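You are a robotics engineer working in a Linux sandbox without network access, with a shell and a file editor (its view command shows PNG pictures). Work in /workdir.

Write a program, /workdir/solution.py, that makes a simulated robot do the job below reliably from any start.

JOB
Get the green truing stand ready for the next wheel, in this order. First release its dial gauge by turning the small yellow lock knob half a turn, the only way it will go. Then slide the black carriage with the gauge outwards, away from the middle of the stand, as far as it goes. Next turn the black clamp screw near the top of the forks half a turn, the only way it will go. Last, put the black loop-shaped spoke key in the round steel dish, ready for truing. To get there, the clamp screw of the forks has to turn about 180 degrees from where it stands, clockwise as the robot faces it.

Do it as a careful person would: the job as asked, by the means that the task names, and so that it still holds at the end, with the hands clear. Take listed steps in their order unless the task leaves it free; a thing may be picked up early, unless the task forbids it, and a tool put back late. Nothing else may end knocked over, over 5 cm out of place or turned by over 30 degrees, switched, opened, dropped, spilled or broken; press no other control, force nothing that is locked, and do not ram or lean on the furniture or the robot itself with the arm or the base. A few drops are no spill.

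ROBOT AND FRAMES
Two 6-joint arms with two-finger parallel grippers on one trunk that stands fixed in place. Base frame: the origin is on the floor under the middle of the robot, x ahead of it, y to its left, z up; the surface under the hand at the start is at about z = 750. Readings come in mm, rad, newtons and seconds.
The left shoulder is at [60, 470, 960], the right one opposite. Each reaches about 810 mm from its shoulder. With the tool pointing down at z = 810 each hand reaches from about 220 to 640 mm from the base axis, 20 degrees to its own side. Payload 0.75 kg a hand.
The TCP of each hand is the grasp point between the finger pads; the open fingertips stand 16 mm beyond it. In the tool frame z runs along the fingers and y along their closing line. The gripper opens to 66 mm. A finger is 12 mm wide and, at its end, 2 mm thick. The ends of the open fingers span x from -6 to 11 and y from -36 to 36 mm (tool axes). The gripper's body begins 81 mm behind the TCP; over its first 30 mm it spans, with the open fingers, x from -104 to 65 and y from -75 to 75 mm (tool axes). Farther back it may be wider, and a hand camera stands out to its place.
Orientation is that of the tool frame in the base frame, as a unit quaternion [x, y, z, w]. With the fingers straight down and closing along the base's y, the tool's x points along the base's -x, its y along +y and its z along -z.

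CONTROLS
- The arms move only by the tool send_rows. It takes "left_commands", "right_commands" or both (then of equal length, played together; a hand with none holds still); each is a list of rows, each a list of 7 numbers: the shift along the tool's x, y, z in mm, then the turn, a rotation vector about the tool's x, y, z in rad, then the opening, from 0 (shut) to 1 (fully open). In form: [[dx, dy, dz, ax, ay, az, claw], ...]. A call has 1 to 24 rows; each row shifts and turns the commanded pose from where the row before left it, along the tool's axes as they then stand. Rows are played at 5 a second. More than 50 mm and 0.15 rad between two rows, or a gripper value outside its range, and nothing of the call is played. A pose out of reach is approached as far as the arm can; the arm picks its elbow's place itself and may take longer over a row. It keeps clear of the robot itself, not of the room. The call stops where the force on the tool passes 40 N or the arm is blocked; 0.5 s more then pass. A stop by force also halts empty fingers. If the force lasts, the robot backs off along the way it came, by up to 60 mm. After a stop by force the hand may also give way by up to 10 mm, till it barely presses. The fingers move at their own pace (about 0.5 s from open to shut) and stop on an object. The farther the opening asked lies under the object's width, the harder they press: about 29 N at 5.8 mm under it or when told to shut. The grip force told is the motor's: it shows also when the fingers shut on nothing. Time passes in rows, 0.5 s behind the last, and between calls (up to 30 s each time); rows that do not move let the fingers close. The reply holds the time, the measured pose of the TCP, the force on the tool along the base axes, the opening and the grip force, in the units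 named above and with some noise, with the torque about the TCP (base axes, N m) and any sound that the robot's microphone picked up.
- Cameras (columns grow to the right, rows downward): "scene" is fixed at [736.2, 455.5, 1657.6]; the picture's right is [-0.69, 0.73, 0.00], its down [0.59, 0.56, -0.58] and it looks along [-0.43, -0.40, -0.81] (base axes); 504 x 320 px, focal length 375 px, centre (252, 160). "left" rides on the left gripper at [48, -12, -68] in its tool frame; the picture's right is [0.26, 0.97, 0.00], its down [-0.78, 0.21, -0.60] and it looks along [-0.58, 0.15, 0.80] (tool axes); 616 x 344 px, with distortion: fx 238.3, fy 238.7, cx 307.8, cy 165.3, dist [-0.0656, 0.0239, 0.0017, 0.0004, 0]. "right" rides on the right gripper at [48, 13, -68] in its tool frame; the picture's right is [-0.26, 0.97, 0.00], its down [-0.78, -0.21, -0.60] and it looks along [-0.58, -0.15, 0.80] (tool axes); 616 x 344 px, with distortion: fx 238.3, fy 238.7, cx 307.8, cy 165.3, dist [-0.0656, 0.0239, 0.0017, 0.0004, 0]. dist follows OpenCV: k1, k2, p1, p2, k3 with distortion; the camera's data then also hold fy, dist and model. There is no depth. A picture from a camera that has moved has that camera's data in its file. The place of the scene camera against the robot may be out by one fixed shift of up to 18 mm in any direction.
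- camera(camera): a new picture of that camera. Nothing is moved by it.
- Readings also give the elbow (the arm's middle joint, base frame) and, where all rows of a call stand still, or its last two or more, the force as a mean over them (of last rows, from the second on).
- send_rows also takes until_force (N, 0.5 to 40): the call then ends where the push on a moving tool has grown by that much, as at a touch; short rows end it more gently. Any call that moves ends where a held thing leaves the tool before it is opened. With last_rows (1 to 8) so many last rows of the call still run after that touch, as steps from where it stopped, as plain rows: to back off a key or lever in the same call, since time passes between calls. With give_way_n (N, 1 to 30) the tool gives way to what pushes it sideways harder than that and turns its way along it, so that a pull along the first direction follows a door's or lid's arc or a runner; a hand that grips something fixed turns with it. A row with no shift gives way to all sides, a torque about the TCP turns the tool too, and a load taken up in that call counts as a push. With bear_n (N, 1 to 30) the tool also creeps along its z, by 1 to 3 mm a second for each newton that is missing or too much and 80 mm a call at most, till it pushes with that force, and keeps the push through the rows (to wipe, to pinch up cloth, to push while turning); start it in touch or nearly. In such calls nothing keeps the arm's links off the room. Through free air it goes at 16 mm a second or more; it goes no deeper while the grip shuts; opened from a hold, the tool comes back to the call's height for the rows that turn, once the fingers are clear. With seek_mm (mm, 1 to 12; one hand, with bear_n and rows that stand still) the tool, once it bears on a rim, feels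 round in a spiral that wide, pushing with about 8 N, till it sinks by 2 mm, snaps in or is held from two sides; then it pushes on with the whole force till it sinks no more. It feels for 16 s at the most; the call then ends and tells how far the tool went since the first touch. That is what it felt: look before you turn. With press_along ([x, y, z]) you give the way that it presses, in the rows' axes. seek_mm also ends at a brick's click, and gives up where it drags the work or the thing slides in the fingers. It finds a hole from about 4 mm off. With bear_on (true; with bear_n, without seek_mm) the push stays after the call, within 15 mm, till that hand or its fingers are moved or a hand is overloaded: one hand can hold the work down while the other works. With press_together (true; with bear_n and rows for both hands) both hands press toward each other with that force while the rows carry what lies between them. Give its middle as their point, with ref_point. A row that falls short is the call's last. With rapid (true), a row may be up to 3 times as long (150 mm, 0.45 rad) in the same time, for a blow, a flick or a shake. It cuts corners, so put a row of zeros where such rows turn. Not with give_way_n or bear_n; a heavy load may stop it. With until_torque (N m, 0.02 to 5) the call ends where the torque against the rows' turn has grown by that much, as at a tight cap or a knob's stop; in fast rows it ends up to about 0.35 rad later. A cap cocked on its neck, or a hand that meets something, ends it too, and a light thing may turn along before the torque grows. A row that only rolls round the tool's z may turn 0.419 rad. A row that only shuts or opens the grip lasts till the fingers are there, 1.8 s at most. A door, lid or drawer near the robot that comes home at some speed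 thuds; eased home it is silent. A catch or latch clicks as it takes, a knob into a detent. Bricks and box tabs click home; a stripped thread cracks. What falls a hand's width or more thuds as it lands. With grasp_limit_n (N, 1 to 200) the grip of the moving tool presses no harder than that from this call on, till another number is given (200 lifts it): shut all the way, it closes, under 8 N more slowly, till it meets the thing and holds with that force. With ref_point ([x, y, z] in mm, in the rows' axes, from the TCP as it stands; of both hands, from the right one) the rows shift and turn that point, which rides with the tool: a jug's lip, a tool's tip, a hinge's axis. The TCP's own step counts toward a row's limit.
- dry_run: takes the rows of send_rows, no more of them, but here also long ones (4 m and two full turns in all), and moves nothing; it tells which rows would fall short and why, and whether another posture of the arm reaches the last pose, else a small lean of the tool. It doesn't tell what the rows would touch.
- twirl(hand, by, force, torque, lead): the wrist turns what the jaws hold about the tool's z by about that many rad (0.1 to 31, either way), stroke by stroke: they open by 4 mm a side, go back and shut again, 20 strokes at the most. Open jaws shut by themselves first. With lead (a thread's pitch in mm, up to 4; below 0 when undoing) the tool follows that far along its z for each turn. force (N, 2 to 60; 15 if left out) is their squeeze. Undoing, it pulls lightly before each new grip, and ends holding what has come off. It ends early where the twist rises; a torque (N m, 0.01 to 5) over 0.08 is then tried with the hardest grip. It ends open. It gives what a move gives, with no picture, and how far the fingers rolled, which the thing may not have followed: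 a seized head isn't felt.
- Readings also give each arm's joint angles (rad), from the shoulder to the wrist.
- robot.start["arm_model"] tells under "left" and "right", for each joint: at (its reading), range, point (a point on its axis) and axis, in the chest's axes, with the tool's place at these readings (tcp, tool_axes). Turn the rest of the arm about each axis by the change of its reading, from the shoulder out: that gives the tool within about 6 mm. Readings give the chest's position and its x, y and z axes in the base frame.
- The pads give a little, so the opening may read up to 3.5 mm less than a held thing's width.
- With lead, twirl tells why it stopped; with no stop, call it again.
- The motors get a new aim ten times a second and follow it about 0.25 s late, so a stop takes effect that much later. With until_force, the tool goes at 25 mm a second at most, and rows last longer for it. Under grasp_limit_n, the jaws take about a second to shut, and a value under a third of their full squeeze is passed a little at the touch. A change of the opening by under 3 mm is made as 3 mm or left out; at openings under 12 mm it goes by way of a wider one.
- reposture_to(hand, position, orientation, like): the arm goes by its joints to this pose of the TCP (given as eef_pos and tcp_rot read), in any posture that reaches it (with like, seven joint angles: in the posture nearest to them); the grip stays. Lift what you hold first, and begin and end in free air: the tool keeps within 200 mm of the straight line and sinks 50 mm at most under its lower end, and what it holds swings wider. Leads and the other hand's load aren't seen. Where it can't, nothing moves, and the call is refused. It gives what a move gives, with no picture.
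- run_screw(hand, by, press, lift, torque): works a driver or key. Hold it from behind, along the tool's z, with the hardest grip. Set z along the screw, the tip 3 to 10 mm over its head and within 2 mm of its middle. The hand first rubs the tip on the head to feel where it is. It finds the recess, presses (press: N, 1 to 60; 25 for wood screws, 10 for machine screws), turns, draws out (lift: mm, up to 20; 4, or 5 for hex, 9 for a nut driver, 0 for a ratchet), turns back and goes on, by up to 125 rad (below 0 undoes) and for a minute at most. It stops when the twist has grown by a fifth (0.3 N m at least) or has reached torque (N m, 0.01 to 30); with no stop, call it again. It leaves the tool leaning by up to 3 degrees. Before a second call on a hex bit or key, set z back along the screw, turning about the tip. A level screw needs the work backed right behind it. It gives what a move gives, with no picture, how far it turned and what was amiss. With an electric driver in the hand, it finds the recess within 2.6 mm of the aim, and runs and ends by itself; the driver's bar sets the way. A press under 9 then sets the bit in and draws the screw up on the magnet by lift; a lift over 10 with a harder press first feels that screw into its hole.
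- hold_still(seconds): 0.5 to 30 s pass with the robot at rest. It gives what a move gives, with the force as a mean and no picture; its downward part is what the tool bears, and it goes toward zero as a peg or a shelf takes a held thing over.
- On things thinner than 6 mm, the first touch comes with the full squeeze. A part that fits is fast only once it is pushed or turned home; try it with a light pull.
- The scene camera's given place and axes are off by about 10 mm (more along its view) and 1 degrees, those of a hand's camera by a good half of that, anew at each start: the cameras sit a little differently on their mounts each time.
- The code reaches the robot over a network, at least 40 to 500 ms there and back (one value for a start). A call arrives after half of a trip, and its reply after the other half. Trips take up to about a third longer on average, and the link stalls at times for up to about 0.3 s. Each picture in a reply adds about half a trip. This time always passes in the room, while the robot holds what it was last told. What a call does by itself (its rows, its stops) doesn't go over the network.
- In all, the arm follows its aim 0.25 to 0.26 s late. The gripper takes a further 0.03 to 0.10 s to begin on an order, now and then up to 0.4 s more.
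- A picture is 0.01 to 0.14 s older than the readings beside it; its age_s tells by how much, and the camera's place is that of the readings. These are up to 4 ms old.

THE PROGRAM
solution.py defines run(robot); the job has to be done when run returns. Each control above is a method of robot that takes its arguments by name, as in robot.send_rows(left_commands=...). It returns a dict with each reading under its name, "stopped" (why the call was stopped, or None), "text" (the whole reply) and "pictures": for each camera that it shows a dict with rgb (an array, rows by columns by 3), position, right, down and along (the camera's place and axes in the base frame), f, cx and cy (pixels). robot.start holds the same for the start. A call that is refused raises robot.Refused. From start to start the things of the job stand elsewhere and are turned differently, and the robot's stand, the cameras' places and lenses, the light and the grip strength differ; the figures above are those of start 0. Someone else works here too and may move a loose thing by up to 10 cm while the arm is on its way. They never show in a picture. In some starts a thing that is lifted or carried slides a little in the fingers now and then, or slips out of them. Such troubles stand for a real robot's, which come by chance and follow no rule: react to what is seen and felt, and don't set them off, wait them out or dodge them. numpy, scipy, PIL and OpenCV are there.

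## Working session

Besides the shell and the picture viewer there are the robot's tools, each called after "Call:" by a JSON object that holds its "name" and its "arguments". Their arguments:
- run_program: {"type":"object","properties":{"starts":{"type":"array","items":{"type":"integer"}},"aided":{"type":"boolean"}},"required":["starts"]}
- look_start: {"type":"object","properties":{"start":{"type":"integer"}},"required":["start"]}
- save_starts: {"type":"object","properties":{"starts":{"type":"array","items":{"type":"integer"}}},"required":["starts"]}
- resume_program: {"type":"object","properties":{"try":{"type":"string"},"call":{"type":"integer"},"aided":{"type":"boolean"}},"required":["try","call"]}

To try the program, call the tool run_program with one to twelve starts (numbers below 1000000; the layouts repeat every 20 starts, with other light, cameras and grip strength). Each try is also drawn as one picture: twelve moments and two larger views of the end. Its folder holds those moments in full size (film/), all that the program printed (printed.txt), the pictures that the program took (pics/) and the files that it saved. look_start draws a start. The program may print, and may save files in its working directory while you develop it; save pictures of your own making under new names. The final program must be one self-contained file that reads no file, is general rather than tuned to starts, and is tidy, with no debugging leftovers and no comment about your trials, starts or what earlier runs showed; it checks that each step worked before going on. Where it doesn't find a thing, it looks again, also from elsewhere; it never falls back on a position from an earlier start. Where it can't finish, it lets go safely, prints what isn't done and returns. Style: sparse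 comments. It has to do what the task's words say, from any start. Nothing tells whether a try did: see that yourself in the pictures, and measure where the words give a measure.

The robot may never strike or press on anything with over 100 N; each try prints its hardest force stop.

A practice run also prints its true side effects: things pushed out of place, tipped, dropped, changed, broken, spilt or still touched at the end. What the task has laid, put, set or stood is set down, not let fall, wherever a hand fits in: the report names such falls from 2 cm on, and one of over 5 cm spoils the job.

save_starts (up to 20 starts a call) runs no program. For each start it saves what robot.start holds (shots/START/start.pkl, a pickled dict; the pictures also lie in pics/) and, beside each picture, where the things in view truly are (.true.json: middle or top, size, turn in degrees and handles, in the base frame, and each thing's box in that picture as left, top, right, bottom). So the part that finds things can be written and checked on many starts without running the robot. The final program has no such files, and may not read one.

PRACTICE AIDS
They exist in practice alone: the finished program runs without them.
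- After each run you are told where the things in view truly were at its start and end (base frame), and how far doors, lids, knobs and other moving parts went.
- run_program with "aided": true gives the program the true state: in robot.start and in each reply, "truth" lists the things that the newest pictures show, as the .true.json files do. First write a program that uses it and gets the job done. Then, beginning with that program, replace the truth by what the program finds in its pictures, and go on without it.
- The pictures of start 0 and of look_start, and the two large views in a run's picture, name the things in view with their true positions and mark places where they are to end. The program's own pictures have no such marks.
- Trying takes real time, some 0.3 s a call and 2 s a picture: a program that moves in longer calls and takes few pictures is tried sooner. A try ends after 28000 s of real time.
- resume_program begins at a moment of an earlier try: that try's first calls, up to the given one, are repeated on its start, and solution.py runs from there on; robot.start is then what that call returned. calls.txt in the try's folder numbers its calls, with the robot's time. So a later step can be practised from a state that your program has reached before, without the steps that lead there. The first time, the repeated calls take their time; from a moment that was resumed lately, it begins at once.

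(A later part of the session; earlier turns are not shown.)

Call:
{"name": "run_program", "arguments": {"starts": [2000,2003,2005,2006,2009,2011,2012,2013,2017,2018]}}

```text
start 2000: the program ran to its end; ended at 513 s after 286 calls; force stops 0; side effects: none; picture: runs/032_start2000/film.png
truly, at the start (base frame, mm): lock knob of the gauge middle [431.0, 58.0, 781.0], turned to 180.0 degrees (shut 0.0, open 180.0); gauge carriage middle [431.0, 23.0, 837.0], slid to 0.0 (shut 0.0, open 40.0); clamp screw of the forks middle [395.0, -100.0, 940.0], turned to 0.0 degrees (shut 0.0, open 1080.0); spoke key middle [313.0, 150.0, 754.0], turned -46.0 degrees; steel parts dish middle [519.0, 311.0, 771.0], turned -156.0 degrees; moving fork middle [437.0, -100.0, 954.0], slid to 0.0 (shut 0.0, open 7.0); gauge plunger middle [483.0, 21.0, 863.0], slid to -0.0 (shut 0.0, open 8.0); truing stand middle [500.0, -65.0, 879.0], turned 180.0 degrees
truly, at the end (base frame, mm): lock knob of the gauge middle [391.0, 58.0, 781.0], turned to 0.0 degrees (shut 0.0, open 180.0); gauge carriage middle [391.0, 23.0, 837.0], slid to 40.0 (shut 0.0, open 40.0); clamp screw of the forks middle [395.0, -100.0, 940.0], turned to 179.5 degrees (shut 0.0, open 1080.0); spoke key middle [515.0, 313.0, 768.0], turned -21.0 degrees; steel parts dish middle [519.0, 311.0, 771.0], turned -156.0 degrees; moving fork middle [438.0, -100.0, 954.0], slid to 1.2 (shut 0.0, open 7.0); gauge plunger middle [443.0, 21.0, 863.0], slid to -0.0 (shut 0.0, open 8.0); truing stand middle [500.0, -65.0, 879.0], turned 180.0 degrees; spoke 2 anticlockwise of the valve hole middle [627.0, -517.0, 862.0], turned to -0.0 degrees (shut 0.0, open 25.0); spoke 4 anticlockwise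 of the valve hole middle [628.0, -533.0, 867.0], turned to -0.0 degrees (shut 0.0, open 25.0)
truly, parts that move: lock knob of the gauge turns from 0 (shut) to 180 (open) degrees: 180 at the start, -0 to 180 on the way, 0 at the end; gauge carriage slides from 0 (shut) to 40 (open) mm: 0 at the start, 0 to 40 on the way, 40 at the end; clamp screw of the forks turns from 0 (shut) to 1080 (open) degrees: 0 at the start, 0 to 179.5 on the way, 179.5 at the end; moving fork slides from 0 (shut) to 7 (open) mm: 0 at the start, 0 to 1.2 on the way, 1.2 at the end; gauge plunger slides from 0 (shut) to 8 (open) mm: -0 at the start, -0 to -0 on the way, -0 at the end; spoke 2 anticlockwise of the valve hole turns from 0 (shut) to 25 (open) degrees: -0 at the start, -0 to -0 on the way, -0 at the end; gauge needle turns from -5 (shut) to 600 (open) degrees: -0 at the start, -0 to -0 on the way, -0 at the end; spoke 4 anticlockwise of the valve hole turns from 0 (shut) to 25 (open) degrees: -0 at the start, -0 to -0 on the way, -0 at the end

start 2003: the program ran to its end; ended at 436 s after 248 calls; force stops 0; side effects: none; picture: runs/032_start2003/film.png
truly, at the start (base frame, mm): lock knob of the gauge middle [431.0, 58.0, 781.0], turned to 180.0 degrees (shut 0.0, open 180.0); gauge carriage middle [431.0, 23.0, 837.0], slid to 0.0 (shut 0.0, open 40.0); clamp screw of the forks middle [395.0, -100.0, 940.0], turned to 0.0 degrees (shut 0.0, open 1080.0); spoke key middle [328.0, 281.0, 754.0], turned 39.0 degrees; steel parts dish middle [475.0, 224.0, 771.0], turned -67.0 degrees; moving fork middle [437.0, -100.0, 954.0], slid to 0.0 (shut 0.0, open 7.0); gauge plunger middle [483.0, 21.0, 863.0], slid to -0.0 (shut 0.0, open 8.0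); truing stand middle [500.0, -65.0, 879.0], turned -180.0 degrees
truly, at the end (base frame, mm): lock knob of the gauge middle [391.0, 58.0, 781.0], turned to 0.0 degrees (shut 0.0, open 180.0); gauge carriage middle [391.0, 23.0, 837.0], slid to 40.0 (shut 0.0, open 40.0); clamp screw of the forks middle [395.0, -100.0, 940.0], turned to 180.3 degrees (shut 0.0, open 1080.0); spoke key middle [472.0, 225.0, 768.0], turned 1.0 degrees; steel parts dish middle [474.0, 226.0, 771.0], turned -67.0 degrees; moving fork middle [438.0, -100.0, 954.0], slid to 1.2 (shut 0.0, open 7.0); gauge plunger middle [443.0, 22.0, 863.0], slid to -0.0 (shut 0.0, open 8.0); truing stand middle [500.0, -65.0, 879.0], turned -180.0 degrees; spoke 2 anticlockwise of the valve hole middle [627.0, -517.0, 862.0], turned to -0.0 degrees (shut 0.0, open 25.0); spoke 4 anticlockwise of the valve hole middle [628.0, -532.0, 867.0], turned to -0.0 degrees (shut 0.0, open 25.0); spoke 28 anticlockwise of the valve hole middle [653.0, -460.0, 846.0], turned to -0.0 degrees (shut 0.0, open 25.0)
truly, parts that move: lock knob of the gauge turns from 0 (shut) to 180 (open) degrees: 180 at the start, -0 to 180 on the way, 0 at the end; gauge carriage slides from 0 (shut) to 40 (open) mm: 0 at the start, 0 to 40 on the way, 40 at the end; clamp screw of the forks turns from 0 (shut) to 1080 (open) degrees: 0 at the start, 0 to 180.3 on the way, 180.3 at the end; moving fork slides from 0 (shut) to 7 (open) mm: 0 at the start, 0 to 1.2 on the way, 1.2 at the end; gauge plunger slides from 0 (shut) to 8 (open) mm: -0 at the start, -0 to -0 on the way, -0 at the end; spoke 2 anticlockwise of the valve hole turns from 0 (shut) to 25 (open) degrees: -0 at the start, -0 to -0 on the way, -0 at the end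; spoke 4 anticlockwise of the valve hole turns from 0 (shut) to 25 (open) degrees: -0 at the start, -0 to -0 on the way, -0 at the end; gauge needle turns from -5 (shut) to 600 (open) degrees: -0 at the start, -0 to -0 on the way, -0 at the end

start 2005: the program ran to its end; ended at 499 s after 278 calls; force stops 0; side effects: none; picture: runs/032_start2005/film.png
truly, at the start (base frame, mm): lock knob of the gauge middle [431.0, -42.0, 781.0], turned to 180.0 degrees (shut 0.0, open 180.0); gauge carriage middle [431.0, -77.0, 837.0], slid to 0.0 (shut 0.0, open 40.0); clamp screw of the forks middle [395.0, -200.0, 940.0], turned to 0.0 degrees (shut 0.0, open 1080.0); spoke key middle [238.0, 87.0, 754.0], turned -142.0 degrees; steel parts dish middle [476.0, 256.0, 771.0], turned 126.0 degrees; moving fork middle [437.0, -200.0, 954.0], slid to 0.0 (shut 0.0, open 7.0); gauge plunger middle [483.0, -79.0, 863.0], slid to -0.0 (shut 0.0, open 8.0); truing stand middle [500.0, -165.0, 879.0], turned 180.0 degrees
truly, at the end (base frame, mm): lock knob of the gauge middle [391.0, -42.0, 781.0], turned to 0.0 degrees (shut 0.0, open 180.0); gauge carriage middle [391.0, -77.0, 837.0], slid to 40.0 (shut 0.0, open 40.0); clamp screw of the forks middle [395.0, -200.0, 940.0], turned to 175.1 degrees (shut 0.0, open 1080.0); spoke key middle [481.0, 255.0, 768.0], turned -148.0 degrees; steel parts dish middle [475.0, 256.0, 771.0], turned 126.0 degrees; moving fork middle [438.0, -200.0, 954.0], slid to 1.2 (shut 0.0, open 7.0); truing stand middle [500.0, -165.0, 879.0], turned 180.0 degrees
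truly, parts that move: lock knob of the gauge turns from 0 (shut) to 180 (open) degrees: 180 at the start, -0 to 180 on the way, 0 at the end; gauge carriage slides from 0 (shut) to 40 (open) mm: 0 at the start, 0 to 40 on the way, 40 at the end; clamp screw of the forks turns from 0 (shut) to 1080 (open) degrees: 0 at the start, 0 to 175.1 on the way, 175.1 at the end; moving fork slides from 0 (shut) to 7 (open) mm: 0 at the start, 0 to 1.2 on the way, 1.2 at the end; gauge plunger slides from 0 (shut) to 8 (open) mm: -0 at the start, -0 to -0 on the way, -0 at the end; gauge needle turns from -5 (shut) to 600 (open) degrees: -0 at the start, -0 to -0 on the way, -0 at the end

start 2006: the program ran to its end; ended at 509 s after 272 calls; force stops 1, the hardest at 40 N; side effects: none; picture: runs/032_start2006/film.png
truly, at the start (base frame, mm): lock knob of the gauge middle [381.0, 58.0, 781.0], turned to 180.0 degrees (shut 0.0, open 180.0); gauge carriage middle [381.0, 23.0, 837.0], slid to 0.0 (shut 0.0, open 40.0); clamp screw of the forks middle [345.0, -100.0, 940.0], turned to 0.0 degrees (shut 0.0, open 1080.0); spoke key middle [289.0, 266.0, 754.0], turned -51.0 degrees; steel parts dish middle [464.0, 238.0, 771.0], turned 115.0 degrees; moving fork middle [387.0, -100.0, 954.0], slid to 0.0 (shut 0.0, open 7.0); gauge needle middle [381.0, 32.0, 867.0], turned to -0.0 degrees (shut -5.0, open 600.0); gauge plunger middle [433.0, 21.0, 863.0], slid to -0.0 (shut 0.0, open 8.0); truing stand middle [450.0, -65.0, 879.0], turned -180.0 degrees
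truly, at the end (base frame, mm): lock knob of the gauge middle [341.0, 58.0, 781.0], turned to 0.0 degrees (shut 0.0, open 180.0); gauge carriage middle [341.0, 23.0, 837.0], slid to 40.0 (shut 0.0, open 40.0); clamp screw of the forks middle [345.0, -100.0, 940.0], turned to 180.9 degrees (shut 0.0, open 1080.0); spoke key middle [463.0, 236.0, 768.0], turned -27.0 degrees; steel parts dish middle [464.0, 238.0, 771.0], turned 115.0 degrees; moving fork middle [388.0, -100.0, 954.0], slid to 1.2 (shut 0.0, open 7.0); spoke 2 anticlockwise of the valve hole middle [577.0, -517.0, 862.0], turned to -0.0 degrees (shut 0.0, open 25.0); truing stand middle [450.0, -65.0, 879.0], turned -180.0 degrees; spoke 28 anticlockwise of the valve hole middle [603.0, -460.0, 846.0], turned to -0.0 degrees (shut 0.0, open 25.0); spoke 4 anticlockwise of the valve hole middle [578.0, -532.0, 867.0], turned to -0.0 degrees (shut 0.0, open 25.0); spoke 27 anticlockwise of the valve hole middle [593.0, -468.0, 822.0], turned to -0.0 degrees (shut 0.0, open 25.0); spoke 26 anticlockwise of the valve hole middle [614.0, -452.0, 838.0], turned to -0.0 degrees (shut 0.0, open 25.0); spoke 3 anticlockwise of the valve hole middle [571.0, -542.0, 842.0], turned to -0.0 degrees (shut 0.0, open 25.0); spoke 5 anticlockwise of the valve hole middle [574.0, -558.0, 842.0], turned to 0.0 degrees (shut 0.0, open 25.0)
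truly, parts that move: lock knob of the gauge turns from 0 (shut) to 180 (open) degrees: 180 at the start, -0 to 180 on the way, 0 at the end; gauge carriage slides from 0 (shut) to 40 (open) mm: 0 at the start, 0 to 40 on the way, 40 at the end; clamp screw of the forks turns from 0 (shut) to 1080 (open) degrees: 0 at the start, 0 to 180.9 on the way, 180.9 at the end; moving fork slides from 0 (shut) to 7 (open) mm: 0 at the start, 0 to 1.2 on the way, 1.2 at the end; gauge needle turns from -5 (shut) to 600 (open) degrees: -0 at the start, -0 to -0 on the way, -0 at the end; gauge plunger slides from 0 (shut) to 8 (open) mm: -0 at the start, -0 to -0 on the way, -0 at the end; spoke 2 anticlockwise of the valve hole turns from 0 (shut) to 25 (open) degrees: -0 at the start, -0 to -0 on the way, -0 at the end; spoke 28 anticlockwise of the valve hole turns from 0 (shut) to 25 (open) degrees: -0 at the start, -0 to -0 on the way, -0 at the end

start 2009: the program ran to its end; ended at 421 s after 276 calls; force stops 0; side effects: none; picture: runs/032_start2009/film.png
truly, at the start (base frame, mm): lock knob of the gauge middle [431.0, 8.0, 781.0], turned to 180.0 degrees (shut 0.0, open 180.0); gauge carriage middle [431.0, -27.0, 837.0], slid to 0.0 (shut 0.0, open 40.0); clamp screw of the forks middle [395.0, -150.0, 940.0], turned to 0.0 degrees (shut 0.0, open 1080.0); spoke key middle [235.0, 120.0, 754.0], turned 28.0 degrees; steel parts dish middle [480.0, 295.0, 771.0], turned 107.0 degrees; moving fork middle [437.0, -150.0, 954.0], slid to 0.0 (shut 0.0, open 7.0); gauge plunger middle [483.0, -29.0, 863.0], slid to -0.0 (shut 0.0, open 8.0); truing stand middle [500.0, -115.0, 879.0], turned 180.0 degrees
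truly, at the end (base frame, mm): lock knob of the gauge middle [391.0, 8.0, 781.0], turned to 0.0 degrees (shut 0.0, open 180.0); gauge carriage middle [391.0, -27.0, 837.0], slid to 40.0 (shut 0.0, open 40.0); clamp screw of the forks middle [395.0, -150.0, 940.0], turned to 178.3 degrees (shut 0.0, open 1080.0); spoke key middle [479.0, 293.0, 768.0], turned 74.0 degrees; steel parts dish middle [479.0, 295.0, 771.0], turned 107.0 degrees; moving fork middle [438.0, -150.0, 954.0], slid to 1.2 (shut 0.0, open 7.0); truing stand middle [500.0, -115.0, 879.0], turned 180.0 degrees
truly, parts that move: lock knob of the gauge turns from 0 (shut) to 180 (open) degrees: 180 at the start, -0 to 180 on the way, 0 at the end; gauge carriage slides from 0 (shut) to 40 (open) mm: 0 at the start, 0 to 40 on the way, 40 at the end; clamp screw of the forks turns from 0 (shut) to 1080 (open) degrees: 0 at the start, 0 to 178.3 on the way, 178.3 at the end; moving fork slides from 0 (shut) to 7 (open) mm: 0 at the start, 0 to 1.2 on the way, 1.2 at the end; gauge plunger slides from 0 (shut) to 8 (open) mm: -0 at the start, -0 to -0 on the way, -0 at the end; gauge needle turns from -5 (shut) to 600 (open) degrees: -0 at the start, -0 to -0 on the way, -0 at the end

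start 2011: the program ran to its end; ended at 418 s after 253 calls; force stops 0; side effects: none; picture: runs/032_start2011/film.png
truly, at the start (base frame, mm): lock knob of the gauge middle [431.0, -42.0, 781.0], turned to 180.0 degrees (shut 0.0, open 180.0); gauge carriage middle [431.0, -77.0, 837.0], slid to 0.0 (shut 0.0, open 40.0); clamp screw of the forks middle [395.0, -200.0, 940.0], turned to 0.0 degrees (shut 0.0, open 1080.0); spoke key middle [335.0, 78.0, 754.0], turned 135.0 degrees; steel parts dish middle [530.0, 117.0, 771.0], turned -172.0 degrees; moving fork middle [437.0, -200.0, 954.0], slid to 0.0 (shut 0.0, open 7.0); gauge plunger middle [483.0, -79.0, 863.0], slid to -0.0 (shut 0.0, open 8.0); truing stand middle [500.0, -165.0, 879.0], turned -180.0 degrees
truly, at the end (base frame, mm): lock knob of the gauge middle [391.0, -42.0, 781.0], turned to 0.0 degrees (shut 0.0, open 180.0); gauge carriage middle [391.0, -77.0, 837.0], slid to 40.0 (shut 0.0, open 40.0); clamp screw of the forks middle [395.0, -200.0, 940.0], turned to 181.2 degrees (shut 0.0, open 1080.0); spoke key middle [530.0, 121.0, 768.0], turned 146.0 degrees; steel parts dish middle [529.0, 117.0, 771.0], turned -172.0 degrees; moving fork middle [438.0, -200.0, 954.0], slid to 1.2 (shut 0.0, open 7.0); truing stand middle [500.0, -165.0, 879.0], turned 180.0 degrees
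truly, parts that move: lock knob of the gauge turns from 0 (shut) to 180 (open) degrees: 180 at the start, -0 to 180 on the way, 0 at the end; gauge carriage slides from 0 (shut) to 40 (open) mm: 0 at the start, 0 to 40 on the way, 40 at the end; clamp screw of the forks turns from 0 (shut) to 1080 (open) degrees: 0 at the start, 0 to 181.2 on the way, 181.2 at the end; moving fork slides from 0 (shut) to 7 (open) mm: 0 at the start, 0 to 1.2 on the way, 1.2 at the end; gauge plunger slides from 0 (shut) to 8 (open) mm: -0 at the start, -0 to -0 on the way, -0 at the end; gauge needle turns from -5 (shut) to 600 (open) degrees: -0 at the start, -0 to -0 on the way, -0 at the end

start 2012: the program ran to its end; ended at 451 s after 285 calls; force stops 1, the hardest at 40 N; side effects: none; picture: runs/032_start2012/film.png
truly, at the start (base frame, mm): lock knob of the gauge middle [431.0, -42.0, 781.0], turned to 180.0 degrees (shut 0.0, open 180.0); gauge carriage middle [431.0, -77.0, 837.0], slid to 0.0 (shut 0.0, open 40.0); clamp screw of the forks middle [395.0, -200.0, 940.0], turned to 0.0 degrees (shut 0.0, open 1080.0); spoke key middle [372.0, 136.0, 754.0], turned 87.0 degrees; steel parts dish middle [588.0, 177.0, 771.0], turned 108.0 degrees; moving fork middle [437.0, -200.0, 954.0], slid to 0.0 (shut 0.0, open 7.0); gauge plunger middle [483.0, -79.0, 863.0], slid to -0.0 (shut 0.0, open 8.0); truing stand middle [500.0, -165.0, 879.0], turned 180.0 degrees
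truly, at the end (base frame, mm): lock knob of the gauge middle [391.0, -42.0, 781.0], turned to 0.0 degrees (shut 0.0, open 180.0); gauge carriage middle [391.0, -77.0, 837.0], slid to 40.0 (shut 0.0, open 40.0); clamp screw of the forks middle [395.0, -200.0, 940.0], turned to 180.1 degrees (shut 0.0, open 1080.0); spoke key middle [588.0, 175.0, 768.0], turned 124.0 degrees; steel parts dish middle [588.0, 177.0, 771.0], turned 108.0 degrees; moving fork middle [438.0, -200.0, 954.0], slid to 1.2 (shut 0.0, open 7.0); truing stand middle [500.0, -165.0, 879.0], turned 180.0 degrees
truly, parts that move: lock knob of the gauge turns from 0 (shut) to 180 (open) degrees: 180 at the start, -0 to 180 on the way, 0 at the end; gauge carriage slides from 0 (shut) to 40 (open) mm: 0 at the start, 0 to 40 on the way, 40 at the end; clamp screw of the forks turns from 0 (shut) to 1080 (open) degrees: 0 at the start, 0 to 180.1 on the way, 180.1 at the end; moving fork slides from 0 (shut) to 7 (open) mm: 0 at the start, 0 to 1.2 on the way, 1.2 at the end; gauge plunger slides from 0 (shut) to 8 (open) mm: -0 at the start, -0 to -0 on the way, -0 at the end; gauge needle turns from -5 (shut) to 600 (open) degrees: -0 at the start, -0 to -0 on the way, -0 at the end

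start 2013: the program ran to its end; ended at 511 s after 295 calls; force stops 0; side effects: none; picture: runs/032_start2013/film.png
truly, at the start (base frame, mm): lock knob of the gauge middle [481.0, 58.0, 781.0], turned to 180.0 degrees (shut 0.0, open 180.0); gauge carriage middle [481.0, 23.0, 837.0], slid to 0.0 (shut 0.0, open 40.0); clamp screw of the forks middle [445.0, -100.0, 940.0], turned to 0.0 degrees (shut 0.0, open 1080.0); spoke key middle [533.0, 168.0, 754.0], turned 45.0 degrees; steel parts dish middle [619.0, 308.0, 771.0], turned 86.0 degrees; moving fork middle [487.0, -100.0, 954.0], slid to 0.0 (shut 0.0, open 7.0); truing stand middle [550.0, -65.0, 879.0], turned 180.0 degrees
truly, at the end (base frame, mm): lock knob of the gauge middle [441.0, 58.0, 781.0], turned to 0.0 degrees (shut 0.0, open 180.0); gauge carriage middle [441.0, 23.0, 837.0], slid to 40.0 (shut 0.0, open 40.0); clamp screw of the forks middle [445.0, -100.0, 940.0], turned to 179.9 degrees (shut 0.0, open 1080.0); spoke key middle [612.0, 311.0, 768.0], turned 7.0 degrees; steel parts dish middle [618.0, 308.0, 771.0], turned 87.0 degrees; moving fork middle [488.0, -100.0, 954.0], slid to 1.2 (shut 0.0, open 7.0)
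truly, parts that move: lock knob of the gauge turns from 0 (shut) to 180 (open) degrees: 180 at the start, -0 to 180 on the way, 0 at the end; gauge carriage slides from 0 (shut) to 40 (open) mm: 0 at the start, 0 to 40 on the way, 40 at the end; clamp screw of the forks turns from 0 (shut) to 1080 (open) degrees: 0 at the start, 0 to 179.9 on the way, 179.9 at the end; moving fork slides from 0 (shut) to 7 (open) mm: 0 at the start, 0 to 1.2 on the way, 1.2 at the end; gauge needle turns from -5 (shut) to 600 (open) degrees: -0 at the start, -0 to -0 on the way, -0 at the end; gauge plunger slides from 0 (shut) to 8 (open) mm: -0 at the start, -0 to -0 on the way, -0 at the end

start 2017: the program ran to its end; ended at 510 s after 265 calls; force stops 0; side effects: none; picture: runs/032_start2017/film.png
truly, at the start (base frame, mm): lock knob of the gauge middle [481.0, 58.0, 781.0], turned to 180.0 degrees (shut 0.0, open 180.0); gauge carriage middle [481.0, 23.0, 837.0], slid to 0.0 (shut 0.0, open 40.0); clamp screw of the forks middle [445.0, -100.0, 940.0], turned to 0.0 degrees (shut 0.0, open 1080.0); spoke key middle [430.0, 316.0, 754.0], turned -42.0 degrees; steel parts dish middle [626.0, 219.0, 771.0], turned -19.0 degrees; moving fork middle [487.0, -100.0, 954.0], slid to 0.0 (shut 0.0, open 7.0); gauge needle middle [481.0, 32.0, 867.0], turned to -0.0 degrees (shut -5.0, open 600.0); truing stand middle [550.0, -65.0, 879.0], turned 180.0 degrees
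truly, at the end (base frame, mm): lock knob of the gauge middle [441.0, 58.0, 781.0], turned to 0.0 degrees (shut 0.0, open 180.0); gauge carriage middle [441.0, 23.0, 837.0], slid to 40.0 (shut 0.0, open 40.0); clamp screw of the forks middle [445.0, -100.0, 940.0], turned to 179.2 degrees (shut 0.0, open 1080.0); spoke key middle [612.0, 221.0, 768.0], turned -24.0 degrees; steel parts dish middle [626.0, 219.0, 771.0], turned -19.0 degrees; moving fork middle [488.0, -100.0, 954.0], slid to 1.2 (shut 0.0, open 7.0)
truly, parts that move: lock knob of the gauge turns from 0 (shut) to 180 (open) degrees: 180 at the start, -0 to 180 on the way, 0 at the end; gauge carriage slides from 0 (shut) to 40 (open) mm: 0 at the start, 0 to 40 on the way, 40 at the end; clamp screw of the forks turns from 0 (shut) to 1080 (open) degrees: 0 at the start, 0 to 179.2 on the way, 179.2 at the end; moving fork slides from 0 (shut) to 7 (open) mm: 0 at the start, 0 to 1.2 on the way, 1.2 at the end; gauge needle turns from -5 (shut) to 600 (open) degrees: -0 at the start, -0 to -0 on the way, -0 at the end; gauge plunger slides from 0 (shut) to 8 (open) mm: -0 at the start, -0 to -0 on the way, -0 at the end

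start 2018: the program ran to its end; ended at 516 s after 281 calls; force stops 1, the hardest at 40 N; side effects: none; picture: runs/032_start2018/film.png
truly, at the start (base frame, mm): lock knob of the gauge middle [481.0, 8.0, 781.0], turned to 180.0 degrees (shut 0.0, open 180.0); gauge carriage middle [481.0, -27.0, 837.0], slid to 0.0 (shut 0.0, open 40.0); clamp screw of the forks middle [445.0, -150.0, 940.0], turned to 0.0 degrees (shut 0.0, open 1080.0); spoke key middle [294.0, 78.0, 754.0], turned -154.0 degrees; steel parts dish middle [601.0, 258.0, 771.0], turned -26.0 degrees; moving fork middle [487.0, -150.0, 954.0], slid to 0.0 (shut 0.0, open 7.0); truing stand middle [550.0, -115.0, 879.0], turned -180.0 degrees
truly, at the end (base frame, mm): lock knob of the gauge middle [441.0, 8.0, 781.0], turned to 0.0 degrees (shut 0.0, open 180.0); gauge carriage middle [441.0, -27.0, 837.0], slid to 40.0 (shut 0.0, open 40.0); clamp screw of the forks middle [445.0, -150.0, 940.0], turned to 179.4 degrees (shut 0.0, open 1080.0); spoke key middle [594.0, 257.0, 768.0], turned -171.0 degrees; steel parts dish middle [600.0, 258.0, 771.0], turned -25.0 degrees; moving fork middle [488.0, -150.0, 954.0], slid to 1.2 (shut 0.0, open 7.0); truing stand middle [550.0, -115.0, 879.0], turned 180.0 degrees
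truly, parts that move: lock knob of the gauge turns from 0 (shut) to 180 (open) degrees: 180 at the start, -0 to 180 on the way, 0 at the end; gauge carriage slides from 0 (shut) to 40 (open) mm: 0 at the start, 0 to 40 on the way, 40 at the end; clamp screw of the forks turns from 0 (shut) to 1080 (open) degrees: 0 at the start, 0 to 179.4 on the way, 179.4 at the end; moving fork slides from 0 (shut) to 7 (open) mm: 0 at the start, 0 to 1.2 on the way, 1.2 at the end; gauge needle turns from -5 (shut) to 600 (open) degrees: -0 at the start, -0 to -0 on the way, -0 at the end; gauge plunger slides from 0 (shut) to 8 (open) mm: -0 at the start, -0 to -0 on the way, -0 at the end
```

```bash
cd /workdir && cmp solution.py final_032.py && echo same && wc -l solution.py && python -c "import ast;ast.parse(open('solution.py').read());print('ok')" && grep -nE "open\(|pickle|truth|imwrite|DEV|np\.load|np\.save" solution.py; ls runs | tail -15; ls runs/032_start2006; for d in runs/032_start*; do echo "== $d"; cat $d/printed.txt | tail -5; done
```

```text
same
1374 solution.py
ok
030_start65
031_start1002
031_start1007
031_start1011
031_start1018
032_start2000
032_start2003
032_start2005
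032_start2006
032_start2009
032_start2011
032_start2012
032_start2013
032_start2017
032_start2018
calls.txt
film
film.png
pics
printed.txt
solution.py
== runs/032_start2000
== runs/032_start2003
== runs/032_start2005
== runs/032_start2006
== runs/032_start2009
== runs/032_start2011
== runs/032_start2012
== runs/032_start2013
== runs/032_start2017
== runs/032_start2018
```

View /workdir/runs/032_start2006/film.png

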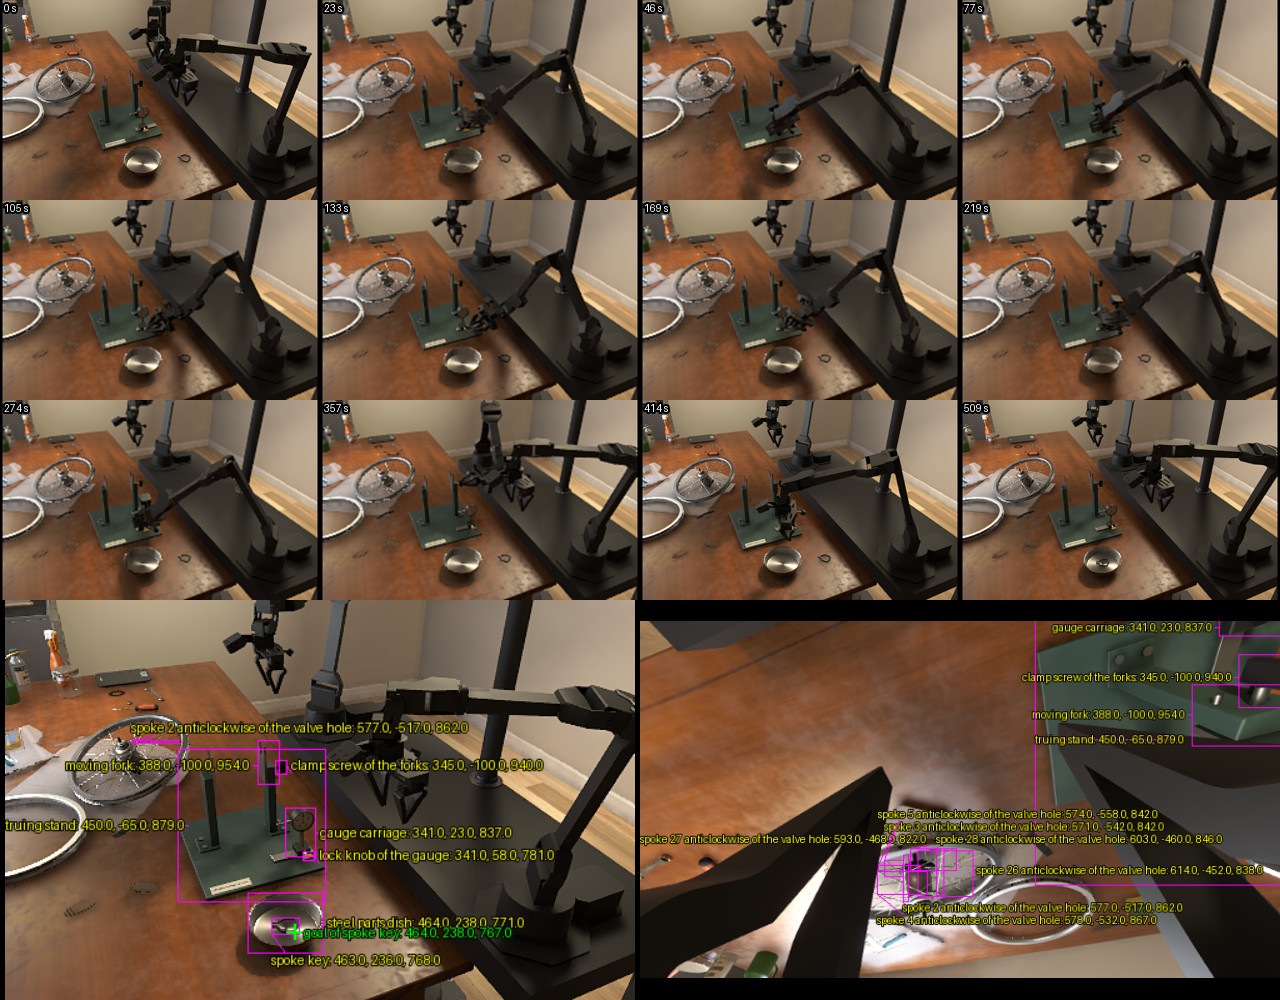

